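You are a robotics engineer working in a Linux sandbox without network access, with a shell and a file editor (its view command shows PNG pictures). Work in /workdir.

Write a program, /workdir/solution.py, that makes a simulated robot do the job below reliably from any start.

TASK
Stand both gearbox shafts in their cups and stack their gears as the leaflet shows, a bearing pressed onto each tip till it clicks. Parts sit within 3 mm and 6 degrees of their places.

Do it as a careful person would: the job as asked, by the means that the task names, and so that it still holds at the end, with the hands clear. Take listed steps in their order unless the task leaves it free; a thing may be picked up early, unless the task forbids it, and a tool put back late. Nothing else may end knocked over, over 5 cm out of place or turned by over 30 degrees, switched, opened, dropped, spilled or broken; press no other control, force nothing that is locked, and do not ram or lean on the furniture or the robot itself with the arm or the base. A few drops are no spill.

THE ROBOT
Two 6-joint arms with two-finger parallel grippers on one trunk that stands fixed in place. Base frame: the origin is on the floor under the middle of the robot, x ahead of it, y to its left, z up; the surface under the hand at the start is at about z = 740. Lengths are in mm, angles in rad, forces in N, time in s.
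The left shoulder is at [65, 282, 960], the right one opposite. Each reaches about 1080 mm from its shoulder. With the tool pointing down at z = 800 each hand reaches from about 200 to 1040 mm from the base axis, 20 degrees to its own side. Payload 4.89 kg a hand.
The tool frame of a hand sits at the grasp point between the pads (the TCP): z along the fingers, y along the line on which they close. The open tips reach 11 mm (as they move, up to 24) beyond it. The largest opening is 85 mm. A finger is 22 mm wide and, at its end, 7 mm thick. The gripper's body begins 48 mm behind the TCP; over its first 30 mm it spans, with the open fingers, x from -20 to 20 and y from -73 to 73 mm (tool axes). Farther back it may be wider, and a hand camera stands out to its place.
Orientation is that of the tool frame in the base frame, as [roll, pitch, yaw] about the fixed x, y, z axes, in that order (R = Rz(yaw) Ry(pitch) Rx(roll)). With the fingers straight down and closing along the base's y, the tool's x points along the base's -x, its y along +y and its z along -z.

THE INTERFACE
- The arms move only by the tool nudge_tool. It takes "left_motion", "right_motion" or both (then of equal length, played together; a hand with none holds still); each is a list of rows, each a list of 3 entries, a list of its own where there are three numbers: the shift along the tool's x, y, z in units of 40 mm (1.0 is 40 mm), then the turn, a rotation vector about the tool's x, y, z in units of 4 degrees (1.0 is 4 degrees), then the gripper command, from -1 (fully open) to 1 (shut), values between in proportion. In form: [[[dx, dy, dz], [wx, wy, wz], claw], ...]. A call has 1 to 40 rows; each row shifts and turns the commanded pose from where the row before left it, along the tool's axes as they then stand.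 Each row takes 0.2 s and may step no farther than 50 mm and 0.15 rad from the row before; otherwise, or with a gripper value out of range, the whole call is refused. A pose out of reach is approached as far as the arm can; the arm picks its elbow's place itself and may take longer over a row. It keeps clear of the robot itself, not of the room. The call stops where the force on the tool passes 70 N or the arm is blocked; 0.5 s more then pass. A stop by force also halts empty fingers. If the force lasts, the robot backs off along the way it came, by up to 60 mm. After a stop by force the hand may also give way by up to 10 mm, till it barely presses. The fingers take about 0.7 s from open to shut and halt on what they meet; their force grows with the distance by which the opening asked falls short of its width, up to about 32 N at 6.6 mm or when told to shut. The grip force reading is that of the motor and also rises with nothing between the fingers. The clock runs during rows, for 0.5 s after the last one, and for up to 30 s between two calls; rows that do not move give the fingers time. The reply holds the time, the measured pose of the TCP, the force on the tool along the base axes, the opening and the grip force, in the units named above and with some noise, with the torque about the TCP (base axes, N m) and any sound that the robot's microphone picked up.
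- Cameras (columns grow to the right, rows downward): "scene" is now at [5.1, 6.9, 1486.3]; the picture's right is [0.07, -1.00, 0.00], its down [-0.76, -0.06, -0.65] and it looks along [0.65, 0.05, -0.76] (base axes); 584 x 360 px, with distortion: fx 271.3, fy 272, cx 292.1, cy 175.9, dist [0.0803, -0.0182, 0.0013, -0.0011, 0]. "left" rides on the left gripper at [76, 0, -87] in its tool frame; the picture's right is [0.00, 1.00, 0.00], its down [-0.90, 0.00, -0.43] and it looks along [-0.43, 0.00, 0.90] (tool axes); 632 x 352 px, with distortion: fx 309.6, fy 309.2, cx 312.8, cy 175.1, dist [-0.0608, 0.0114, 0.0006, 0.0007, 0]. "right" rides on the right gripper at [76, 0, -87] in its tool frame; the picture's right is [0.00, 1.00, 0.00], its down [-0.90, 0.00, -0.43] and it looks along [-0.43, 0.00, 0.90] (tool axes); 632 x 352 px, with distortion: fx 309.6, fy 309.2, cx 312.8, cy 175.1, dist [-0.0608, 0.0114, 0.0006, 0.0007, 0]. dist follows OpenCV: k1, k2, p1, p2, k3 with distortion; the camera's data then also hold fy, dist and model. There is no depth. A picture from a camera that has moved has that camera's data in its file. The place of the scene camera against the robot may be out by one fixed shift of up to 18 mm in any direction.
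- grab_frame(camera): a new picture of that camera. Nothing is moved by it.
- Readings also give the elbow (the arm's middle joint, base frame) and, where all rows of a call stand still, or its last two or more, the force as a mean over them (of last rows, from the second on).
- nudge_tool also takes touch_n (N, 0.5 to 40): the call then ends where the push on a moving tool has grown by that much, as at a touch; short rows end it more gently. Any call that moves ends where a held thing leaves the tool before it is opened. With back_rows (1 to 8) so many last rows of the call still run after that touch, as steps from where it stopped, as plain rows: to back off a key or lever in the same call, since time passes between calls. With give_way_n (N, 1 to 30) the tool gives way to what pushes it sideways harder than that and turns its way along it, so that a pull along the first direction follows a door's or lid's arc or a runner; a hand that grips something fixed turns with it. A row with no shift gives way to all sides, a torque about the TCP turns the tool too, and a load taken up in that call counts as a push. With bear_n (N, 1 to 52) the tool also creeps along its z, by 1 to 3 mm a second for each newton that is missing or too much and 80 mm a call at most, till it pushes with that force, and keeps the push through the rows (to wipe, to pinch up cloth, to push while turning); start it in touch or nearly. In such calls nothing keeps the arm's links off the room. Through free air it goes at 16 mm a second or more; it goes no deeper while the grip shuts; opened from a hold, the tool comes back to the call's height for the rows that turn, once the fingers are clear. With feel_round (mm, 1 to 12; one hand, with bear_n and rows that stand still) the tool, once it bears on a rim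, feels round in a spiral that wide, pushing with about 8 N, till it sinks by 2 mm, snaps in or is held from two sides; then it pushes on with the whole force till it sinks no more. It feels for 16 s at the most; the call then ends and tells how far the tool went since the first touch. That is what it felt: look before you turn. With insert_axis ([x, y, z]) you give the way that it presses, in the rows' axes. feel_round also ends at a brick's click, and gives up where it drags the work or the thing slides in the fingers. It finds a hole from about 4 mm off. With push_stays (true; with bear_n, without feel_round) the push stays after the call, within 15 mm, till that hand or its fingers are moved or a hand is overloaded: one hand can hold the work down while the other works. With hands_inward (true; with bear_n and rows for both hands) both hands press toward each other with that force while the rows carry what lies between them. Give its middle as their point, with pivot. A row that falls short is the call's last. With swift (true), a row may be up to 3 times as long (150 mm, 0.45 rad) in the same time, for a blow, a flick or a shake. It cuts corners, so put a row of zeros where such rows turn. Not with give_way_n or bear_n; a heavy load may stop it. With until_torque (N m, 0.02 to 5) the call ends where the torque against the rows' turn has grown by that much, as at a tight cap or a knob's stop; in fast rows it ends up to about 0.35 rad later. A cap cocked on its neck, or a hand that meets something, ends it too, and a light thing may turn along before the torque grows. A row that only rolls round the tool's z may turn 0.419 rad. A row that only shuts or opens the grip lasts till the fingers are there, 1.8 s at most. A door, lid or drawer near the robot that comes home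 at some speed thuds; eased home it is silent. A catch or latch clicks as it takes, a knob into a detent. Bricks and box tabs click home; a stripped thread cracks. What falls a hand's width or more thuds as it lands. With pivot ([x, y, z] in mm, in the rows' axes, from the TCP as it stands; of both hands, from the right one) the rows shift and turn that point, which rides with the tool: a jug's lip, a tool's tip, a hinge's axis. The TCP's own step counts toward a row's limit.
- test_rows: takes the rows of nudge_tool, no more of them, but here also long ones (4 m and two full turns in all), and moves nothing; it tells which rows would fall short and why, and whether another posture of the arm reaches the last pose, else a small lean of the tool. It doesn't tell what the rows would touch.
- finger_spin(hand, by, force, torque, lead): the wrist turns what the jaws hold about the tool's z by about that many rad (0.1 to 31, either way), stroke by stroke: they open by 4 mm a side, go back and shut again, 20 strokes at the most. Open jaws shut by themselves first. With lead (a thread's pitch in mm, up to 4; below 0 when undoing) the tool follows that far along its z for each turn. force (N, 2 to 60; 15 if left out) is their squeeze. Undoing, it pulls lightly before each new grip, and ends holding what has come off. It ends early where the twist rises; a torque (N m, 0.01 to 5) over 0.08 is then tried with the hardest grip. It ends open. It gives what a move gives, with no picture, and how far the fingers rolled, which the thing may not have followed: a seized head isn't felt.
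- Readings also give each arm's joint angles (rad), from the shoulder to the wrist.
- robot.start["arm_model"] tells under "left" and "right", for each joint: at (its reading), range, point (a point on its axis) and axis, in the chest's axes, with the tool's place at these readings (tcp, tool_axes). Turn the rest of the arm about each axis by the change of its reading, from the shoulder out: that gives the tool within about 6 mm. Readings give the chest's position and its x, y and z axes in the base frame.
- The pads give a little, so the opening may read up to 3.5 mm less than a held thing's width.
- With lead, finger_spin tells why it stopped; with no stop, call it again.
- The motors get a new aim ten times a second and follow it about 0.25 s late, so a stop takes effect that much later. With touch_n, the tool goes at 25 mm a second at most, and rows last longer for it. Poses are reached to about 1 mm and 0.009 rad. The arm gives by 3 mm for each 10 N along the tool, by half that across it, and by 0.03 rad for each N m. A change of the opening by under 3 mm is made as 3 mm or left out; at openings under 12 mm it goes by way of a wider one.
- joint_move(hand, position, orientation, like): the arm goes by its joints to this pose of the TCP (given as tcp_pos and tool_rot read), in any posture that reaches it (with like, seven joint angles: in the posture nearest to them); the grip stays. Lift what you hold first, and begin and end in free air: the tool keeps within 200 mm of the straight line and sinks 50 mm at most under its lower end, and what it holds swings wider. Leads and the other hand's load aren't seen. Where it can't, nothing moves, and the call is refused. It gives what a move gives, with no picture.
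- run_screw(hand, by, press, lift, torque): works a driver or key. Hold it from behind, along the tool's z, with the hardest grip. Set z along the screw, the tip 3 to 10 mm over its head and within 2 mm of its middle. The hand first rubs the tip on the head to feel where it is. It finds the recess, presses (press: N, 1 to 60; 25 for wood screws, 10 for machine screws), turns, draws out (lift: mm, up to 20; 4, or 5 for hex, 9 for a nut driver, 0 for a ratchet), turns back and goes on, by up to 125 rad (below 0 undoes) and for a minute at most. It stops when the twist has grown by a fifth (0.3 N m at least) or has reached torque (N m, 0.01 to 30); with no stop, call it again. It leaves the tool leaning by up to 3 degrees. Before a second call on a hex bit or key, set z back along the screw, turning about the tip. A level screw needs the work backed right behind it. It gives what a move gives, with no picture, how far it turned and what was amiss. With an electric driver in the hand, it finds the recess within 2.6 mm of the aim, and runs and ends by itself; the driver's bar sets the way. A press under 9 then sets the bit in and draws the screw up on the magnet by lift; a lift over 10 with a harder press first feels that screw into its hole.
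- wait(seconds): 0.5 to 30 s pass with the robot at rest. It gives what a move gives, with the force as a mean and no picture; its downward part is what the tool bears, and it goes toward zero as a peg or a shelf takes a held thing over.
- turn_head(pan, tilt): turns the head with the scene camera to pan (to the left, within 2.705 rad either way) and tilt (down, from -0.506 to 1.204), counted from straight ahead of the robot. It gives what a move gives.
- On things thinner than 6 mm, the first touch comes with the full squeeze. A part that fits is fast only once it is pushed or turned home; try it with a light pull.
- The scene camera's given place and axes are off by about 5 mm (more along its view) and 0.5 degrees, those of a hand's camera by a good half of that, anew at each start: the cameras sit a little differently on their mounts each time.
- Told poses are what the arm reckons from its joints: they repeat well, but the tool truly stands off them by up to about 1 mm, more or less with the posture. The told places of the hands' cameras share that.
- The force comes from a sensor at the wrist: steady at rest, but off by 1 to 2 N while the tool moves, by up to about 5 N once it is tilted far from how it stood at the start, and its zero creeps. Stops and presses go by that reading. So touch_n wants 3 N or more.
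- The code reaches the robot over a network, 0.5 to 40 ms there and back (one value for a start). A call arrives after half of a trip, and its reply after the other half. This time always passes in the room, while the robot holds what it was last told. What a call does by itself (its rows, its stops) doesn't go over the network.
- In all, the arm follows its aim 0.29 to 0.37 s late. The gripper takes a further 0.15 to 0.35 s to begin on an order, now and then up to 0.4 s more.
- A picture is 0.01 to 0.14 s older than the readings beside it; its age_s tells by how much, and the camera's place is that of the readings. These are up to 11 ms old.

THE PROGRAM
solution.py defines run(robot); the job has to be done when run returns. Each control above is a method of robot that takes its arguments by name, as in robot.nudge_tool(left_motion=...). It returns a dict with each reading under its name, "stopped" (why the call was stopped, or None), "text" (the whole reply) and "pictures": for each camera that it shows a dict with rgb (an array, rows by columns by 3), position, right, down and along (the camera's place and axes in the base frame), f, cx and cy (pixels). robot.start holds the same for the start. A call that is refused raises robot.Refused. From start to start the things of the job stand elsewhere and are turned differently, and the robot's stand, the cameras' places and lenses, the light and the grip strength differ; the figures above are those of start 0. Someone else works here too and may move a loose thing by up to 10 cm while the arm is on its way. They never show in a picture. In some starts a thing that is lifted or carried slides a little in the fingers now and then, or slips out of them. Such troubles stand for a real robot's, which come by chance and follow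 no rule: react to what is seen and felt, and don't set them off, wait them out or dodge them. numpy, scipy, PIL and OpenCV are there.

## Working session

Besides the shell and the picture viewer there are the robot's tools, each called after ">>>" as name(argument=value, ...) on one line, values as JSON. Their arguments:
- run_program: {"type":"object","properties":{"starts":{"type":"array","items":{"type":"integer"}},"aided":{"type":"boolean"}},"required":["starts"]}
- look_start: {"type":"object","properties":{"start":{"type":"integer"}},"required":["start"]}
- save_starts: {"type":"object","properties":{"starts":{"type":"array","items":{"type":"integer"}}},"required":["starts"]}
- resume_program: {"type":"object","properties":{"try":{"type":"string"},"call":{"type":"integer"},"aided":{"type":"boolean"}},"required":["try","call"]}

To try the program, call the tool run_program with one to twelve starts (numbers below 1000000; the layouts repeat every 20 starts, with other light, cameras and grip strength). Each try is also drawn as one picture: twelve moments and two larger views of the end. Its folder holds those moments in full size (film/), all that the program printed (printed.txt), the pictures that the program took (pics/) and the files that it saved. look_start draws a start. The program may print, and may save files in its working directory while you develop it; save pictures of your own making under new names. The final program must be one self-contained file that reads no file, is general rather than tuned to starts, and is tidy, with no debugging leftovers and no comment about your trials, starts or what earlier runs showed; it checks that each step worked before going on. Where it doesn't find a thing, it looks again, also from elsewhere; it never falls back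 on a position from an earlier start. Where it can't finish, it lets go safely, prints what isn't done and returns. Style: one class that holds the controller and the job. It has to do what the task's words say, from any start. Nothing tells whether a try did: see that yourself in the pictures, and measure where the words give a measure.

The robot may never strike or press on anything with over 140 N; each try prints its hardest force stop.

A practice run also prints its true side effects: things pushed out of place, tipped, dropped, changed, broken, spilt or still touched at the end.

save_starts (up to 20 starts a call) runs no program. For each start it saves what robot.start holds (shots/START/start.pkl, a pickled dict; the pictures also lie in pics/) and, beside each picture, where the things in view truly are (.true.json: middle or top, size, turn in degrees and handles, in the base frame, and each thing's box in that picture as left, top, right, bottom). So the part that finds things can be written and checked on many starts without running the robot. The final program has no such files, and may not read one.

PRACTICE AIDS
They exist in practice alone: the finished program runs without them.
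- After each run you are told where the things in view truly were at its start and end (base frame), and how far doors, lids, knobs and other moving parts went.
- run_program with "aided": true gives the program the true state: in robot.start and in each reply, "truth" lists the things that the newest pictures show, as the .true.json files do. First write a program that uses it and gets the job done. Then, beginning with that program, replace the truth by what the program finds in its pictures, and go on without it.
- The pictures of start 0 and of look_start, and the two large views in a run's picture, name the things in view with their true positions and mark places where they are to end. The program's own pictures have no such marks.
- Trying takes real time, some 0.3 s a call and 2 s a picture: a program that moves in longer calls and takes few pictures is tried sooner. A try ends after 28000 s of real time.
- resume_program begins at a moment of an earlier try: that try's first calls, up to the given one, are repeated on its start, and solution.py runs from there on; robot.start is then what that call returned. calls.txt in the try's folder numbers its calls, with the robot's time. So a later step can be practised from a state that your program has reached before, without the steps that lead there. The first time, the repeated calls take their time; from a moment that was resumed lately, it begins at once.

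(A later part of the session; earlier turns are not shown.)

>>> run_program(starts=[0,1,9,10,11,12,14,15,16,17,18,19], aided=true)

```text
start 0: the program ran to its end; ended at 702 s after 383 calls; force stops 0; side effects: none; picture: runs/024_start0/film.png
truly, at the start (base frame, mm): pinion shaft middle [764.0, 112.0, 762.0], turned 160.0 degrees; flanged shaft middle [766.0, -52.0, 763.0], turned 147.0 degrees; thrust washer middle [545.0, 170.0, 764.0], turned -90.0 degrees; drilled gear middle [586.0, 180.0, 755.0], turned -34.0 degrees; thrust washer middle [545.0, 230.0, 764.0], turned -90.0 degrees; necked gear middle [620.0, 270.0, 759.0], turned -90.0 degrees; shaft collar middle [477.0, 453.0, 744.0], turned 173.0 degrees; small gear middle [620.0, 345.0, 755.0], turned -90.0 degrees; thrust washer middle [545.0, 290.0, 764.0], turned -90.0 degrees; gear bush middle [496.0, -240.0, 751.0], turned -105.0 degrees; large drilled gear middle [620.0, -140.0, 755.0], turned -90.0 degrees; thrust washer middle [545.0, -110.0, 764.0], turned -90.0 degrees; necked gear middle [620.0, -225.0, 759.0], turned -90.0 degrees; shaft collar middle [584.0, -374.0, 744.0], turned -95.0 degrees; plain gear middle [681.0, -299.0, 755.0], turned 124.0 degrees; large plain gear middle [763.0, -226.0, 755.0], turned -104.0 degrees
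truly, at the end (base frame, mm): pinion shaft middle [635.0, 85.0, 822.0], turned 176.0 degrees; flanged shaft middle [635.0, -25.0, 822.0], turned 0.0 degrees; drilled gear middle [635.0, 85.0, 814.0], turned -35.0 degrees; thrust washer middle [635.0, 84.0, 821.0], turned -90.0 degrees; necked gear middle [417.0, -30.0, 759.0], turned -180.0 degrees; shaft collar middle [477.0, 453.0, 744.0], turned 173.0 degrees; small gear middle [620.0, 345.0, 755.0], turned -90.0 degrees; thrust washer middle [545.0, 290.0, 764.0], turned -90.0 degrees; gear bush middle [496.0, -240.0, 751.0], turned -105.0 degrees; large drilled gear middle [620.0, -140.0, 755.0], turned -90.0 degrees; thrust washer middle [545.0, -110.0, 764.0], turned -90.0 degrees; necked gear middle [620.0, -225.0, 759.0], turned -90.0 degrees; shaft collar middle [584.0, -374.0, 744.0], turned -95.0 degrees; plain gear middle [681.0, -299.0, 755.0], turned 124.0 degrees; large plain gear middle [763.0, -226.0, 755.0], turned -104.0 degrees; thrust washer middle [545.0, -170.0, 764.0], turned -90.0 degrees
Stopped: no blue necked gear was found.
Not done: blue necked gear, collar, small gear, thrust washer, bush, large drilled gear, thrust washer, steel necked gear, collar, plain gear, large plain gear, thrust washer, bearing, bearing.
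cpu 311 rss 236

start 1: the program ran to its end; ended at 1112 s after 619 calls; force stops 0; side effects: none; picture: runs/024_start1/film.png
truly, at the start (base frame, mm): pinion shaft middle [864.0, 62.0, 762.0], turned 160.0 degrees; flanged shaft middle [866.0, -102.0, 763.0], turned 147.0 degrees; thrust washer middle [645.0, 120.0, 764.0], turned -90.0 degrees; drilled gear middle [689.0, 132.0, 755.0], turned -170.0 degrees; thrust washer middle [645.0, 180.0, 764.0], turned -90.0 degrees; necked gear middle [720.0, 220.0, 759.0], turned -90.0 degrees; shaft collar middle [494.0, 140.0, 744.0], turned -69.0 degrees; small gear middle [720.0, 295.0, 755.0], turned -90.0 degrees; thrust washer middle [645.0, 240.0, 764.0], turned -90.0 degrees; gear bush middle [517.0, -344.0, 746.0], turned -40.0 degrees; large drilled gear middle [883.0, -325.0, 755.0], turned -18.0 degrees; thrust washer middle [645.0, -160.0, 764.0], turned -90.0 degrees; necked gear middle [730.0, -167.0, 759.0], turned 158.0 degrees; shaft collar middle [629.0, -88.0, 753.0], turned -71.0 degrees; plain gear middle [747.0, -367.0, 755.0], turned 101.0 degrees; large plain gear middle [805.0, -250.0, 755.0], turned -90.0 degrees
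truly, at the end (base frame, mm): pinion shaft middle [735.0, 35.0, 822.0], turned 176.0 degrees; flanged shaft middle [735.0, -75.0, 822.0], turned 0.0 degrees; drilled gear middle [735.0, 35.0, 814.0], turned -174.0 degrees; necked gear middle [735.0, 35.0, 832.0], turned -63.0 degrees; small gear middle [735.0, 35.0, 856.0], turned -63.0 degrees; large drilled gear middle [735.0, -75.0, 802.0], turned 3.0 degrees; thrust washer middle [645.0, -160.0, 764.0], turned -90.0 degrees; necked gear middle [515.0, 41.0, 761.0], turned -180.0 degrees; shaft collar middle [629.0, -88.0, 753.0], turned -71.0 degrees; plain gear middle [747.0, -367.0, 755.0], turned 101.0 degrees; large plain gear middle [805.0, -250.0, 755.0], turned -90.0 degrees; thrust washer middle [735.0, -75.0, 809.0], turned -89.0 degrees; shaft bearing middle [780.0, 182.0, 754.0], turned 6.0 degrees; shaft bearing middle [812.0, -158.0, 754.0], turned 132.0 degrees; yellow cloth middle [704.0, -678.0, 760.0], its own corners [[771.0, -580.0, 741.0], [699.0, -641.0, 741.0], [566.0, -679.0, 741.0], [806.0, -753.0, 741.0]], 32% lying open
Stopped: no steel necked gear was found.
Not done: steel necked gear, collar, plain gear, large plain gear, thrust washer, bearing, bearing.
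cpu 949 rss 246

start 9: the program ran to its end; ended at 559 s after 297 calls; force stops 0; side effects: none; picture: runs/024_start9/film.png
truly, at the start (base frame, mm): pinion shaft middle [814.0, 162.0, 762.0], turned 160.0 degrees; flanged shaft middle [816.0, -2.0, 763.0], turned 147.0 degrees; thrust washer middle [595.0, 220.0, 764.0], turned -90.0 degrees; drilled gear middle [588.0, 181.0, 755.0], turned -79.0 degrees; thrust washer middle [595.0, 280.0, 764.0], turned -90.0 degrees; necked gear middle [704.0, 311.0, 759.0], turned -123.0 degrees; shaft collar middle [474.0, 284.0, 744.0], turned 49.0 degrees; small gear middle [671.0, 422.0, 755.0], turned -86.0 degrees; thrust washer middle [595.0, 340.0, 764.0], turned -90.0 degrees; gear bush middle [515.0, -51.0, 746.0], turned 150.0 degrees; large drilled gear middle [670.0, -90.0, 755.0], turned -90.0 degrees; thrust washer middle [595.0, -60.0, 764.0], turned -90.0 degrees; necked gear middle [671.0, -232.0, 759.0], turned 119.0 degrees; shaft collar middle [463.0, 64.0, 744.0], turned -123.0 degrees; plain gear middle [825.0, -109.0, 755.0], turned -112.0 degrees; large plain gear middle [753.0, -77.0, 755.0], turned 95.0 degrees
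truly, at the end (base frame, mm): pinion shaft middle [685.0, 135.0, 822.0], turned 176.0 degrees; flanged shaft middle [685.0, 25.0, 822.0], turned 0.0 degrees; thrust washer middle [684.0, 135.0, 861.0], turned -65.0 degrees; drilled gear middle [588.0, 181.0, 755.0], turned -79.0 degrees; thrust washer middle [595.0, 280.0, 764.0], turned -90.0 degrees; necked gear middle [704.0, 311.0, 759.0], turned -123.0 degrees; shaft collar middle [474.0, 284.0, 744.0], turned 49.0 degrees; small gear middle [671.0, 422.0, 755.0], turned -86.0 degrees; thrust washer middle [595.0, 340.0, 764.0], turned -90.0 degrees; gear bush middle [515.0, -51.0, 746.0], turned 150.0 degrees; large drilled gear middle [670.0, -90.0, 755.0], turned -90.0 degrees; thrust washer middle [595.0, -60.0, 764.0], turned -90.0 degrees; necked gear middle [671.0, -232.0, 759.0], turned 119.0 degrees; shaft collar middle [463.0, 64.0, 744.0], turned -123.0 degrees; plain gear middle [825.0, -109.0, 755.0], turned -113.0 degrees; large plain gear middle [753.0, -77.0, 755.0], turned 95.0 degrees
Stopped: the thrust washer does not go down to its place.
Not done: thrust washer, drilled gear, thrust washer, blue necked gear, collar, small gear, thrust washer, bush, large drilled gear, thrust washer, steel necked gear, collar, plain gear, large plain gear, thrust washer, bearing, bearing.
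cpu 45 rss 213

start 10: the program ran to its end; ended at 705 s after 378 calls; force stops 0; side effects: none; picture: runs/024_start10/film.png
truly, at the start (base frame, mm): pinion shaft middle [814.0, 112.0, 762.0], turned 160.0 degrees; flanged shaft middle [816.0, -52.0, 763.0], turned 147.0 degrees; thrust washer middle [595.0, 170.0, 764.0], turned -90.0 degrees; drilled gear middle [680.0, 169.0, 755.0], turned -96.0 degrees; thrust washer middle [595.0, 230.0, 764.0], turned -90.0 degrees; necked gear middle [670.0, 270.0, 759.0], turned -90.0 degrees; shaft collar middle [584.0, 320.0, 753.0], turned 28.0 degrees; small gear middle [685.0, 326.0, 755.0], turned 88.0 degrees; thrust washer middle [595.0, 290.0, 764.0], turned -90.0 degrees; gear bush middle [591.0, -242.0, 755.0], turned 95.0 degrees; large drilled gear middle [689.0, -122.0, 755.0], turned -73.0 degrees; thrust washer middle [595.0, -110.0, 764.0], turned -90.0 degrees; necked gear middle [670.0, -225.0, 759.0], turned -90.0 degrees; shaft collar middle [550.0, -16.0, 750.0], turned 172.0 degrees; plain gear middle [781.0, -292.0, 755.0], turned 35.0 degrees; large plain gear middle [800.0, -219.0, 755.0], turned -3.0 degrees
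truly, at the end (base frame, mm): pinion shaft middle [685.0, 85.0, 822.0], turned -179.0 degrees; flanged shaft middle [685.0, -24.0, 822.0], turned -1.0 degrees; thrust washer middle [595.0, 170.0, 764.0], turned -90.0 degrees; drilled gear middle [685.0, 85.0, 814.0], turned -142.0 degrees; thrust washer middle [685.0, 85.0, 821.0], turned -90.0 degrees; necked gear middle [465.0, -70.0, 759.0], turned -180.0 degrees; shaft collar middle [584.0, 320.0, 753.0], turned 29.0 degrees; small gear middle [685.0, 326.0, 755.0], turned 88.0 degrees; gear bush middle [591.0, -242.0, 755.0], turned 95.0 degrees; large drilled gear middle [689.0, -122.0, 755.0], turned -73.0 degrees; thrust washer middle [595.0, -110.0, 764.0], turned -90.0 degrees; necked gear middle [670.0, -225.0, 759.0], turned -90.0 degrees; shaft collar middle [550.0, -16.0, 750.0], turned 172.0 degrees; plain gear middle [781.0, -292.0, 755.0], turned 35.0 degrees; large plain gear middle [800.0, -219.0, 755.0], turned -3.0 degrees; thrust washer middle [595.0, -170.0, 764.0], turned -90.0 degrees
Stopped: no blue necked gear was found.
Not done: blue necked gear, collar, small gear, thrust washer, bush, large drilled gear, thrust washer, steel necked gear, collar, plain gear, large plain gear, thrust washer, bearing, bearing.
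cpu 186 rss 247

start 11: the program ran to its end; ended at 1190 s after 753 calls; force stops 0; side effects: none; picture: runs/024_start11/film.png
truly, at the start (base frame, mm): pinion shaft middle [814.0, 12.0, 762.0], turned 160.0 degrees; flanged shaft middle [816.0, -152.0, 763.0], turned 147.0 degrees; thrust washer middle [595.0, 70.0, 764.0], turned -90.0 degrees; drilled gear middle [643.0, 76.0, 755.0], turned -2.0 degrees; thrust washer middle [595.0, 130.0, 764.0], turned -90.0 degrees; necked gear middle [701.0, 195.0, 759.0], turned -178.0 degrees; shaft collar middle [510.0, 62.0, 744.0], turned 112.0 degrees; small gear middle [668.0, 290.0, 755.0], turned -174.0 degrees; thrust washer middle [595.0, 190.0, 764.0], turned -90.0 degrees; gear bush middle [545.0, -405.0, 750.0], turned 105.0 degrees; large drilled gear middle [670.0, -240.0, 755.0], turned -90.0 degrees; thrust washer middle [595.0, -210.0, 764.0], turned -90.0 degrees; necked gear middle [830.0, -389.0, 759.0], turned -152.0 degrees; shaft collar middle [486.0, -159.0, 744.0], turned 40.0 degrees; plain gear middle [670.0, -400.0, 755.0], turned -90.0 degrees; large plain gear middle [701.0, -317.0, 755.0], turned -66.0 degrees
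truly, at the end (base frame, mm): pinion shaft middle [685.0, -15.0, 822.0], turned 176.0 degrees; flanged shaft middle [685.0, -125.0, 822.0], turned -1.0 degrees; drilled gear middle [685.0, -15.0, 814.0], turned -3.0 degrees; thrust washer middle [685.0, -15.0, 863.0], turned -91.0 degrees; necked gear middle [685.0, -15.0, 832.0], turned 174.0 degrees; shaft collar middle [685.0, -15.0, 846.0], turned 113.0 degrees; small gear middle [685.0, -15.0, 856.0], turned 118.0 degrees; large drilled gear middle [685.0, -125.0, 802.0], turned -91.0 degrees; thrust washer middle [685.0, -125.0, 863.0], turned -90.0 degrees; necked gear middle [685.0, -125.0, 820.0], turned -122.0 degrees; shaft collar middle [686.0, -126.0, 834.0], turned 38.0 degrees; plain gear middle [685.0, -125.0, 844.0], turned -57.0 degrees; large plain gear middle [685.0, -125.0, 856.0], turned -66.0 degrees; shaft bearing middle [685.0, -15.0, 870.0], turned 161.0 degrees; shaft bearing middle [685.0, -125.0, 870.0], turned 53.0 degrees; yellow cloth middle [654.0, -728.0, 760.0], its own corners [[721.0, -630.0, 741.0], [649.0, -691.0, 741.0], [516.0, -729.0, 741.0], [756.0, -803.0, 741.0]], 32% lying open
Both shafts are built and both bearings have clicked.
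cpu 63 rss 213

start 12: the program ran to its end; ended at 1014 s after 650 calls; force stops 0; side effects: none; picture: runs/024_start12/film.png
truly, at the start (base frame, mm): pinion shaft middle [714.0, -38.0, 762.0], turned 160.0 degrees; flanged shaft middle [716.0, -202.0, 763.0], turned 147.0 degrees; thrust washer middle [495.0, 20.0, 764.0], turned -90.0 degrees; drilled gear middle [467.0, -13.0, 755.0], turned 86.0 degrees; thrust washer middle [495.0, 80.0, 764.0], turned -90.0 degrees; necked gear middle [581.0, 57.0, 759.0], turned 79.0 degrees; shaft collar middle [384.0, 171.0, 744.0], turned -4.0 degrees; small gear middle [570.0, 195.0, 755.0], turned -90.0 degrees; thrust washer middle [495.0, 140.0, 764.0], turned -90.0 degrees; gear bush middle [558.0, -339.0, 755.0], turned 34.0 degrees; large drilled gear middle [638.0, -275.0, 755.0], turned -91.0 degrees; thrust washer middle [495.0, -260.0, 764.0], turned -90.0 degrees; necked gear middle [625.0, -386.0, 759.0], turned 169.0 degrees; shaft collar middle [448.0, -417.0, 750.0], turned -51.0 degrees; plain gear middle [570.0, -450.0, 755.0], turned -90.0 degrees; large plain gear middle [721.0, -426.0, 755.0], turned 61.0 degrees
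truly, at the end (base frame, mm): pinion shaft middle [585.0, -65.0, 822.0], turned 176.0 degrees; flanged shaft middle [585.0, -175.0, 822.0], turned -2.0 degrees; drilled gear middle [585.0, -65.0, 814.0], turned 85.0 degrees; necked gear middle [585.0, -65.0, 832.0], turned 59.0 degrees; shaft collar middle [585.0, -65.0, 846.0], turned -5.0 degrees; small gear middle [585.0, -65.0, 856.0], turned -64.0 degrees; thrust washer middle [585.0, -65.0, 863.0], turned -90.0 degrees; large drilled gear middle [585.0, -175.0, 802.0], turned -93.0 degrees; thrust washer middle [585.0, -175.0, 863.0], turned -89.0 degrees; necked gear middle [585.0, -175.0, 820.0], turned 177.0 degrees; plain gear middle [585.0, -175.0, 844.0], turned -59.0 degrees; large plain gear middle [585.0, -175.0, 856.0], turned 61.0 degrees; shaft bearing middle [585.0, -65.0, 870.0], turned -143.0 degrees; shaft bearing middle [585.0, -175.0, 870.0], turned 142.0 degrees; yellow cloth middle [554.0, -778.0, 760.0], its own corners [[621.0, -680.0, 741.0], [549.0, -741.0, 741.0], [416.0, -779.0, 741.0], [656.0, -853.0, 741.0]], 32% lying open
Both shafts are built and both bearings have clicked.
cpu 56 rss 214

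start 14: the program ran to its end; ended at 1329 s after 855 calls; force stops 0; side effects: none; picture: runs/024_start14/film.png
truly, at the start (base frame, mm): pinion shaft middle [764.0, 112.0, 762.0], turned 160.0 degrees; flanged shaft middle [766.0, -52.0, 763.0], turned 147.0 degrees; thrust washer middle [545.0, 170.0, 764.0], turned -90.0 degrees; drilled gear middle [609.0, 188.0, 755.0], turned -15.0 degrees; thrust washer middle [545.0, 230.0, 764.0], turned -90.0 degrees; necked gear middle [620.0, 270.0, 759.0], turned -90.0 degrees; shaft collar middle [521.0, 334.0, 753.0], turned -155.0 degrees; small gear middle [639.0, 342.0, 755.0], turned 4.0 degrees; thrust washer middle [545.0, 290.0, 764.0], turned -90.0 degrees; gear bush middle [370.0, -74.0, 746.0], turned 50.0 degrees; large drilled gear middle [693.0, -121.0, 755.0], turned 72.0 degrees; thrust washer middle [545.0, -110.0, 764.0], turned -90.0 degrees; necked gear middle [620.0, -225.0, 759.0], turned -90.0 degrees; shaft collar middle [601.0, -281.0, 753.0], turned -113.0 degrees; plain gear middle [766.0, -284.0, 755.0], turned 79.0 degrees; large plain gear middle [705.0, -200.0, 755.0], turned -90.0 degrees
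truly, at the end (base frame, mm): pinion shaft middle [635.0, 85.0, 822.0], turned 180.0 degrees; flanged shaft middle [635.0, -25.0, 822.0], turned 0.0 degrees; drilled gear middle [635.0, 85.0, 814.0], turned -16.0 degrees; thrust washer middle [635.0, 85.0, 863.0], turned -71.0 degrees; necked gear middle [635.0, 85.0, 832.0], turned -60.0 degrees; shaft collar middle [635.0, 85.0, 846.0], turned -156.0 degrees; small gear middle [635.0, 85.0, 856.0], turned 4.0 degrees; large drilled gear middle [636.0, -25.0, 802.0], turned -15.0 degrees; necked gear middle [635.0, -25.0, 820.0], turned -119.0 degrees; plain gear middle [635.0, -25.0, 844.0], turned -58.0 degrees; large plain gear middle [635.0, -25.0, 856.0], turned -57.0 degrees; thrust washer middle [635.0, -25.0, 863.0], turned -88.0 degrees; shaft bearing middle [635.0, 85.0, 870.0], turned -68.0 degrees; shaft bearing middle [635.0, -25.0, 870.0], turned 106.0 degrees; yellow cloth middle [604.0, -628.0, 760.0], its own corners [[671.0, -530.0, 741.0], [599.0, -591.0, 741.0], [466.0, -629.0, 741.0], [706.0, -703.0, 741.0]], 32% lying open
Both shafts are built and both bearings have clicked.
cpu 87 rss 214

start 15: the program ran to its end; ended at 1050 s after 691 calls; force stops 0; side effects: none; picture: runs/024_start15/film.png
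truly, at the start (base frame, mm): pinion shaft middle [714.0, 12.0, 762.0], turned 160.0 degrees; flanged shaft middle [716.0, -152.0, 763.0], turned 147.0 degrees; thrust washer middle [495.0, 70.0, 764.0], turned -90.0 degrees; drilled gear middle [570.0, 90.0, 755.0], turned -90.0 degrees; thrust washer middle [495.0, 130.0, 764.0], turned -90.0 degrees; necked gear middle [585.0, 179.0, 759.0], turned 5.0 degrees; shaft collar middle [479.0, 347.0, 744.0], turned -44.0 degrees; small gear middle [592.0, 284.0, 755.0], turned -93.0 degrees; thrust washer middle [495.0, 190.0, 764.0], turned -90.0 degrees; gear bush middle [405.0, -325.0, 746.0], turned 172.0 degrees; large drilled gear middle [570.0, -240.0, 755.0], turned -90.0 degrees; thrust washer middle [495.0, -210.0, 764.0], turned -90.0 degrees; necked gear middle [728.0, -374.0, 759.0], turned -144.0 degrees; shaft collar middle [457.0, -135.0, 753.0], turned 89.0 degrees; plain gear middle [568.0, -354.0, 755.0], turned 105.0 degrees; large plain gear middle [697.0, -266.0, 755.0], turned -50.0 degrees
truly, at the end (base frame, mm): pinion shaft middle [585.0, -15.0, 822.0], turned 180.0 degrees; flanged shaft middle [585.0, -125.0, 822.0], turned -2.0 degrees; thrust washer middle [585.0, -15.0, 863.0], turned -61.0 degrees; drilled gear middle [585.0, -15.0, 814.0], turned -88.0 degrees; necked gear middle [585.0, -15.0, 832.0], turned -3.0 degrees; shaft collar middle [585.0, -15.0, 846.0], turned -103.0 degrees; small gear middle [585.0, -15.0, 856.0], turned 177.0 degrees; large drilled gear middle [585.0, -125.0, 802.0], turned -60.0 degrees; thrust washer middle [585.0, -125.0, 863.0], turned -90.0 degrees; necked gear middle [585.0, -125.0, 820.0], turned -123.0 degrees; plain gear middle [585.0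, -125.0, 844.0], turned 117.0 degrees; large plain gear middle [585.0, -125.0, 856.0], turned -66.0 degrees; shaft bearing middle [585.0, -15.0, 870.0], turned 134.0 degrees; shaft bearing middle [585.0, -125.0, 870.0], turned -90.0 degrees; yellow cloth middle [554.0, -727.0, 760.0], its own corners [[622.0, -630.0, 741.0], [550.0, -691.0, 741.0], [416.0, -729.0, 741.0], [656.0, -803.0, 741.0]], 32% lying open
Both shafts are built and both bearings have clicked.
cpu 56 rss 209

start 16: the program ran to its end; ended at 1115 s after 699 calls; force stops 0; side effects: none; picture: runs/024_start16/film.png
truly, at the start (base frame, mm): pinion shaft middle [764.0, -38.0, 762.0], turned 160.0 degrees; flanged shaft middle [766.0, -202.0, 763.0], turned 147.0 degrees; thrust washer middle [545.0, 20.0, 764.0], turned -90.0 degrees; drilled gear middle [620.0, 40.0, 755.0], turned -90.0 degrees; thrust washer middle [545.0, 80.0, 764.0], turned -90.0 degrees; necked gear middle [620.0, 120.0, 759.0], turned -90.0 degrees; shaft collar middle [501.0, 73.0, 751.0], turned 13.0 degrees; small gear middle [620.0, 195.0, 755.0], turned -90.0 degrees; thrust washer middle [545.0, 140.0, 764.0], turned -90.0 degrees; gear bush middle [519.0, -210.0, 755.0], turned -50.0 degrees; large drilled gear middle [623.0, -369.0, 755.0], turned 39.0 degrees; thrust washer middle [545.0, -260.0, 764.0], turned -90.0 degrees; necked gear middle [784.0, -419.0, 759.0], turned -48.0 degrees; shaft collar middle [534.0, -346.0, 753.0], turned 12.0 degrees; plain gear middle [701.0, -271.0, 755.0], turned -25.0 degrees; large plain gear middle [705.0, -350.0, 755.0], turned -90.0 degrees
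truly, at the end (base frame, mm): pinion shaft middle [635.0, -65.0, 822.0], turned 179.0 degrees; flanged shaft middle [635.0, -175.0, 822.0], turned -1.0 degrees; drilled gear middle [635.0, -65.0, 814.0], turned -91.0 degrees; necked gear middle [635.0, -66.0, 832.0], turned -62.0 degrees; shaft collar middle [635.0, -65.0, 846.0], turned 7.0 degrees; small gear middle [635.0, -66.0, 856.0], turned -59.0 degrees; thrust washer middle [635.0, -66.0, 863.0], turned -89.0 degrees; large drilled gear middle [635.0, -175.0, 802.0], turned 37.0 degrees; thrust washer middle [635.0, -175.0, 863.0], turned -49.0 degrees; necked gear middle [635.0, -175.0, 820.0], turned -61.0 degrees; plain gear middle [635.0, -175.0, 844.0], turned -3.0 degrees; large plain gear middle [635.0, -175.0, 856.0], turned -57.0 degrees; shaft bearing middle [635.0, -65.0, 870.0], turned -6.0 degrees; shaft bearing middle [635.0, -175.0, 870.0], turned 74.0 degrees; yellow cloth middle [604.0, -778.0, 760.0], its own corners [[671.0, -680.0, 741.0], [599.0, -741.0, 741.0], [466.0, -779.0, 741.0], [706.0, -853.0, 741.0]], 32% lying open
Both shafts are built and both bearings have clicked.
cpu 58 rss 214

start 17: the program ran to its end; ended at 1427 s after 896 calls; force stops 0; side effects: gear was dropped, not set down; gear was dropped, not set down; gear counter was dropped, not set down; gear was dropped, not set down; picture: runs/024_start17/film.png
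truly, at the start (base frame, mm): pinion shaft middle [816.0, 112.0, 762.0], turned 20.0 degrees; flanged shaft middle [816.0, -52.0, 763.0], turned 148.0 degrees; thrust washer middle [595.0, 170.0, 764.0], turned -90.0 degrees; drilled gear middle [670.0, 190.0, 755.0], turned -90.0 degrees; thrust washer middle [595.0, 230.0, 764.0], turned -90.0 degrees; necked gear middle [698.0, 269.0, 759.0], turned 84.0 degrees; shaft collar middle [523.0, 426.0, 744.0], turned -170.0 degrees; small gear middle [681.0, 387.0, 755.0], turned 27.0 degrees; thrust washer middle [595.0, 290.0, 764.0], turned -90.0 degrees; gear bush middle [466.0, -223.0, 746.0], turned 117.0 degrees; large drilled gear middle [670.0, -140.0, 755.0], turned -90.0 degrees; thrust washer middle [595.0, -110.0, 764.0], turned -90.0 degrees; necked gear middle [670.0, -225.0, 759.0], turned -90.0 degrees; shaft collar middle [567.0, -80.0, 753.0], turned 162.0 degrees; plain gear middle [670.0, -300.0, 755.0], turned -90.0 degrees; large plain gear middle [744.0, -143.0, 755.0], turned -4.0 degrees
truly, at the end (base frame, mm): pinion shaft middle [685.0, 85.0, 822.0], turned -176.0 degrees; flanged shaft middle [685.0, -25.0, 822.0], turned -90.0 degrees; thrust washer middle [685.0, 85.0, 863.0], turned -89.0 degrees; drilled gear middle [685.0, 85.0, 814.0], turned -122.0 degrees; necked gear middle [685.0, 85.0, 832.0], turned 66.0 degrees; shaft collar middle [685.0, 85.0, 846.0], turned -173.0 degrees; small gear middle [685.0, 85.0, 856.0], turned -53.0 degrees; large drilled gear middle [685.0, -25.0, 802.0], turned -135.0 degrees; necked gear middle [685.0, -25.0, 820.0], turned -90.0 degrees; plain gear middle [685.0, -25.0, 844.0], turned -88.0 degrees; large plain gear middle [685.0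, -25.0, 856.0], turned 34.0 degrees; thrust washer middle [685.0, -25.0, 863.0], turned -90.0 degrees; shaft bearing middle [685.0, 85.0, 870.0], turned -23.0 degrees; shaft bearing middle [685.0, -25.0, 870.0], turned -22.0 degrees; yellow cloth middle [654.0, -628.0, 760.0], its own corners [[721.0, -530.0, 741.0], [649.0, -591.0, 741.0], [516.0, -629.0, 741.0], [756.0, -703.0, 741.0]], 32% lying open
Both shafts are built and both bearings have clicked.
cpu 117 rss 221

start 18: the program ran to its end; ended at 850 s after 494 calls; force stops 0; side effects: none; picture: runs/024_start18/film.png
truly, at the start (base frame, mm): pinion shaft middle [814.0, -38.0, 762.0], turned 160.0 degrees; flanged shaft middle [816.0, -201.0, 763.0], turned 147.0 degrees; thrust washer middle [595.0, 20.0, 764.0], turned -90.0 degrees; drilled gear middle [670.0, 40.0, 755.0], turned -90.0 degrees; thrust washer middle [595.0, 80.0, 764.0], turned -90.0 degrees; necked gear middle [702.0, 117.0, 759.0], turned 33.0 degrees; shaft collar middle [598.0, 116.0, 753.0], turned -163.0 degrees; small gear middle [690.0, 175.0, 755.0], turned 105.0 degrees; thrust washer middle [595.0, 140.0, 764.0], turned -90.0 degrees; gear bush middle [461.0, -395.0, 746.0], turned -141.0 degrees; large drilled gear middle [670.0, -290.0, 755.0], turned -90.0 degrees; thrust washer middle [595.0, -260.0, 764.0], turned -90.0 degrees; necked gear middle [757.0, -446.0, 759.0], turned -161.0 degrees; shaft collar middle [519.0, -237.0, 744.0], turned -167.0 degrees; plain gear middle [670.0, -450.0, 755.0], turned -90.0 degrees; large plain gear middle [678.0, -377.0, 755.0], turned 170.0 degrees
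truly, at the end (base frame, mm): pinion shaft middle [685.0, -65.0, 822.0], turned 177.0 degrees; flanged shaft middle [465.0, -181.0, 752.0], turned 180.0 degrees; thrust washer middle [595.0, 20.0, 764.0], turned -90.0 degrees; drilled gear middle [670.0, 40.0, 755.0], turned -90.0 degrees; thrust washer middle [595.0, 80.0, 764.0], turned -90.0 degrees; necked gear middle [702.0, 117.0, 759.0], turned 33.0 degrees; shaft collar middle [598.0, 116.0, 753.0], turned -163.0 degrees; small gear middle [690.0, 175.0, 755.0], turned 105.0 degrees; thrust washer middle [595.0, 140.0, 764.0], turned -90.0 degrees; gear bush middle [461.0, -395.0, 746.0], turned -141.0 degrees; large drilled gear middle [670.0, -290.0, 755.0], turned -90.0 degrees; thrust washer middle [595.0, -260.0, 764.0], turned -90.0 degrees; necked gear middle [757.0, -446.0, 759.0], turned -161.0 degrees; shaft collar middle [519.0, -237.0, 744.0], turned -167.0 degrees; plain gear middle [670.0, -450.0, 755.0], turned -90.0 degrees; large plain gear middle [678.0, -377.0, 755.0], turned 170.0 degrees
Stopped: the flanged shaft could not be put in place.
Not done: flanged shaft, thrust washer, drilled gear, thrust washer, blue necked gear, collar, small gear, thrust washer, bush, large drilled gear, thrust washer, steel necked gear, collar, plain gear, large plain gear, thrust washer, bearing, bearing.
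cpu 78 rss 218

start 19: the program ran to its end; ended at 1083 s after 688 calls; force stops 0; side effects: none; picture: runs/024_start19/film.png
truly, at the start (base frame, mm): pinion shaft middle [764.0, 112.0, 762.0], turned 160.0 degrees; flanged shaft middle [766.0, -52.0, 763.0], turned 147.0 degrees; thrust washer middle [545.0, 170.0, 764.0], turned -90.0 degrees; drilled gear middle [620.0, 190.0, 755.0], turned -90.0 degrees; thrust washer middle [545.0, 230.0, 764.0], turned -90.0 degrees; necked gear middle [620.0, 270.0, 759.0], turned -90.0 degrees; shaft collar middle [454.0, 257.0, 744.0], turned 179.0 degrees; small gear middle [633.0, 322.0, 755.0], turned -2.0 degrees; thrust washer middle [545.0, 290.0, 764.0], turned -90.0 degrees; gear bush middle [540.0, -329.0, 755.0], turned -94.0 degrees; large drilled gear middle [620.0, -140.0, 755.0], turned -90.0 degrees; thrust washer middle [545.0, -110.0, 764.0], turned -90.0 degrees; necked gear middle [770.0, -201.0, 759.0], turned 98.0 degrees; shaft collar middle [447.0, -182.0, 744.0], turned -172.0 degrees; plain gear middle [704.0, -130.0, 755.0], turned 156.0 degrees; large plain gear middle [753.0, -306.0, 755.0], turned -77.0 degrees
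truly, at the end (base frame, mm): pinion shaft middle [635.0, 85.0, 822.0], turned 180.0 degrees; flanged shaft middle [635.0, -25.0, 822.0], turned 0.0 degrees; thrust washer middle [635.0, 85.0, 863.0], turned -91.0 degrees; drilled gear middle [635.0, 85.0, 814.0], turned -90.0 degrees; necked gear middle [635.0, 85.0, 832.0], turned -60.0 degrees; shaft collar middle [635.0, 85.0, 846.0], turned -180.0 degrees; small gear middle [635.0, 85.0, 856.0], turned -1.0 degrees; large drilled gear middle [636.0, -25.0, 802.0], turned -91.0 degrees; thrust washer middle [635.0, -25.0, 863.0], turned -90.0 degrees; necked gear middle [635.0, -25.0, 820.0], turned 118.0 degrees; plain gear middle [635.0, -25.0, 844.0], turned 177.0 degrees; large plain gear middle [635.0, -25.0, 856.0], turned -122.0 degrees; shaft bearing middle [635.0, 85.0, 870.0], turned 14.0 degrees; shaft bearing middle [635.0, -25.0, 870.0], turned -4.0 degrees; yellow cloth middle [604.0, -628.0, 760.0], its own corners [[671.0, -530.0, 741.0], [599.0, -591.0, 741.0], [466.0, -629.0, 741.0], [706.0, -703.0, 741.0]], 32% lying open
Both shafts are built and both bearings have clicked.
cpu 62 rss 221
```

```bash
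cd /workdir && ls && wc -l p1.py p2.py
```

```text
an.py
base.py
base2.py
blk.sh
cal1.py
dbg.py
dd.py
drops.py
ds.py
ds2.py
dump.py
e1.py
e10.py
e11.py
e12.py
e13.py
e2.py
e3.py
e4.py
e5.py
e6.py
e7.py
e8.py
e9.py
ed.py
final.py
fits0.pkl
fits1.pkl
inhand.pkl
inhand.py
mk.sh
mounts.pkl
o0.txt
o1.txt
p1.py
p1_old.py
p2.py
p2_old.py
pics
rp.py
runs
rv.py
scramble.py
shafts.pkl
shots
slips.py
solution.py
st.py
start0
t.py
t1.py
t10.py
t11.py
t12.py
t13.py
t14.py
t15.py
t16.py
t17.py
t18.py
t19.py
t2.py
t20.py
t3.py
t4.py
t5.py
t6.py
t7.py
t8.py
t9.py
tc.py
tcal.py
te.py
tn.py
u.py
v
vis.py
  718 p1.py
  601 p2.py
 1319 total
```

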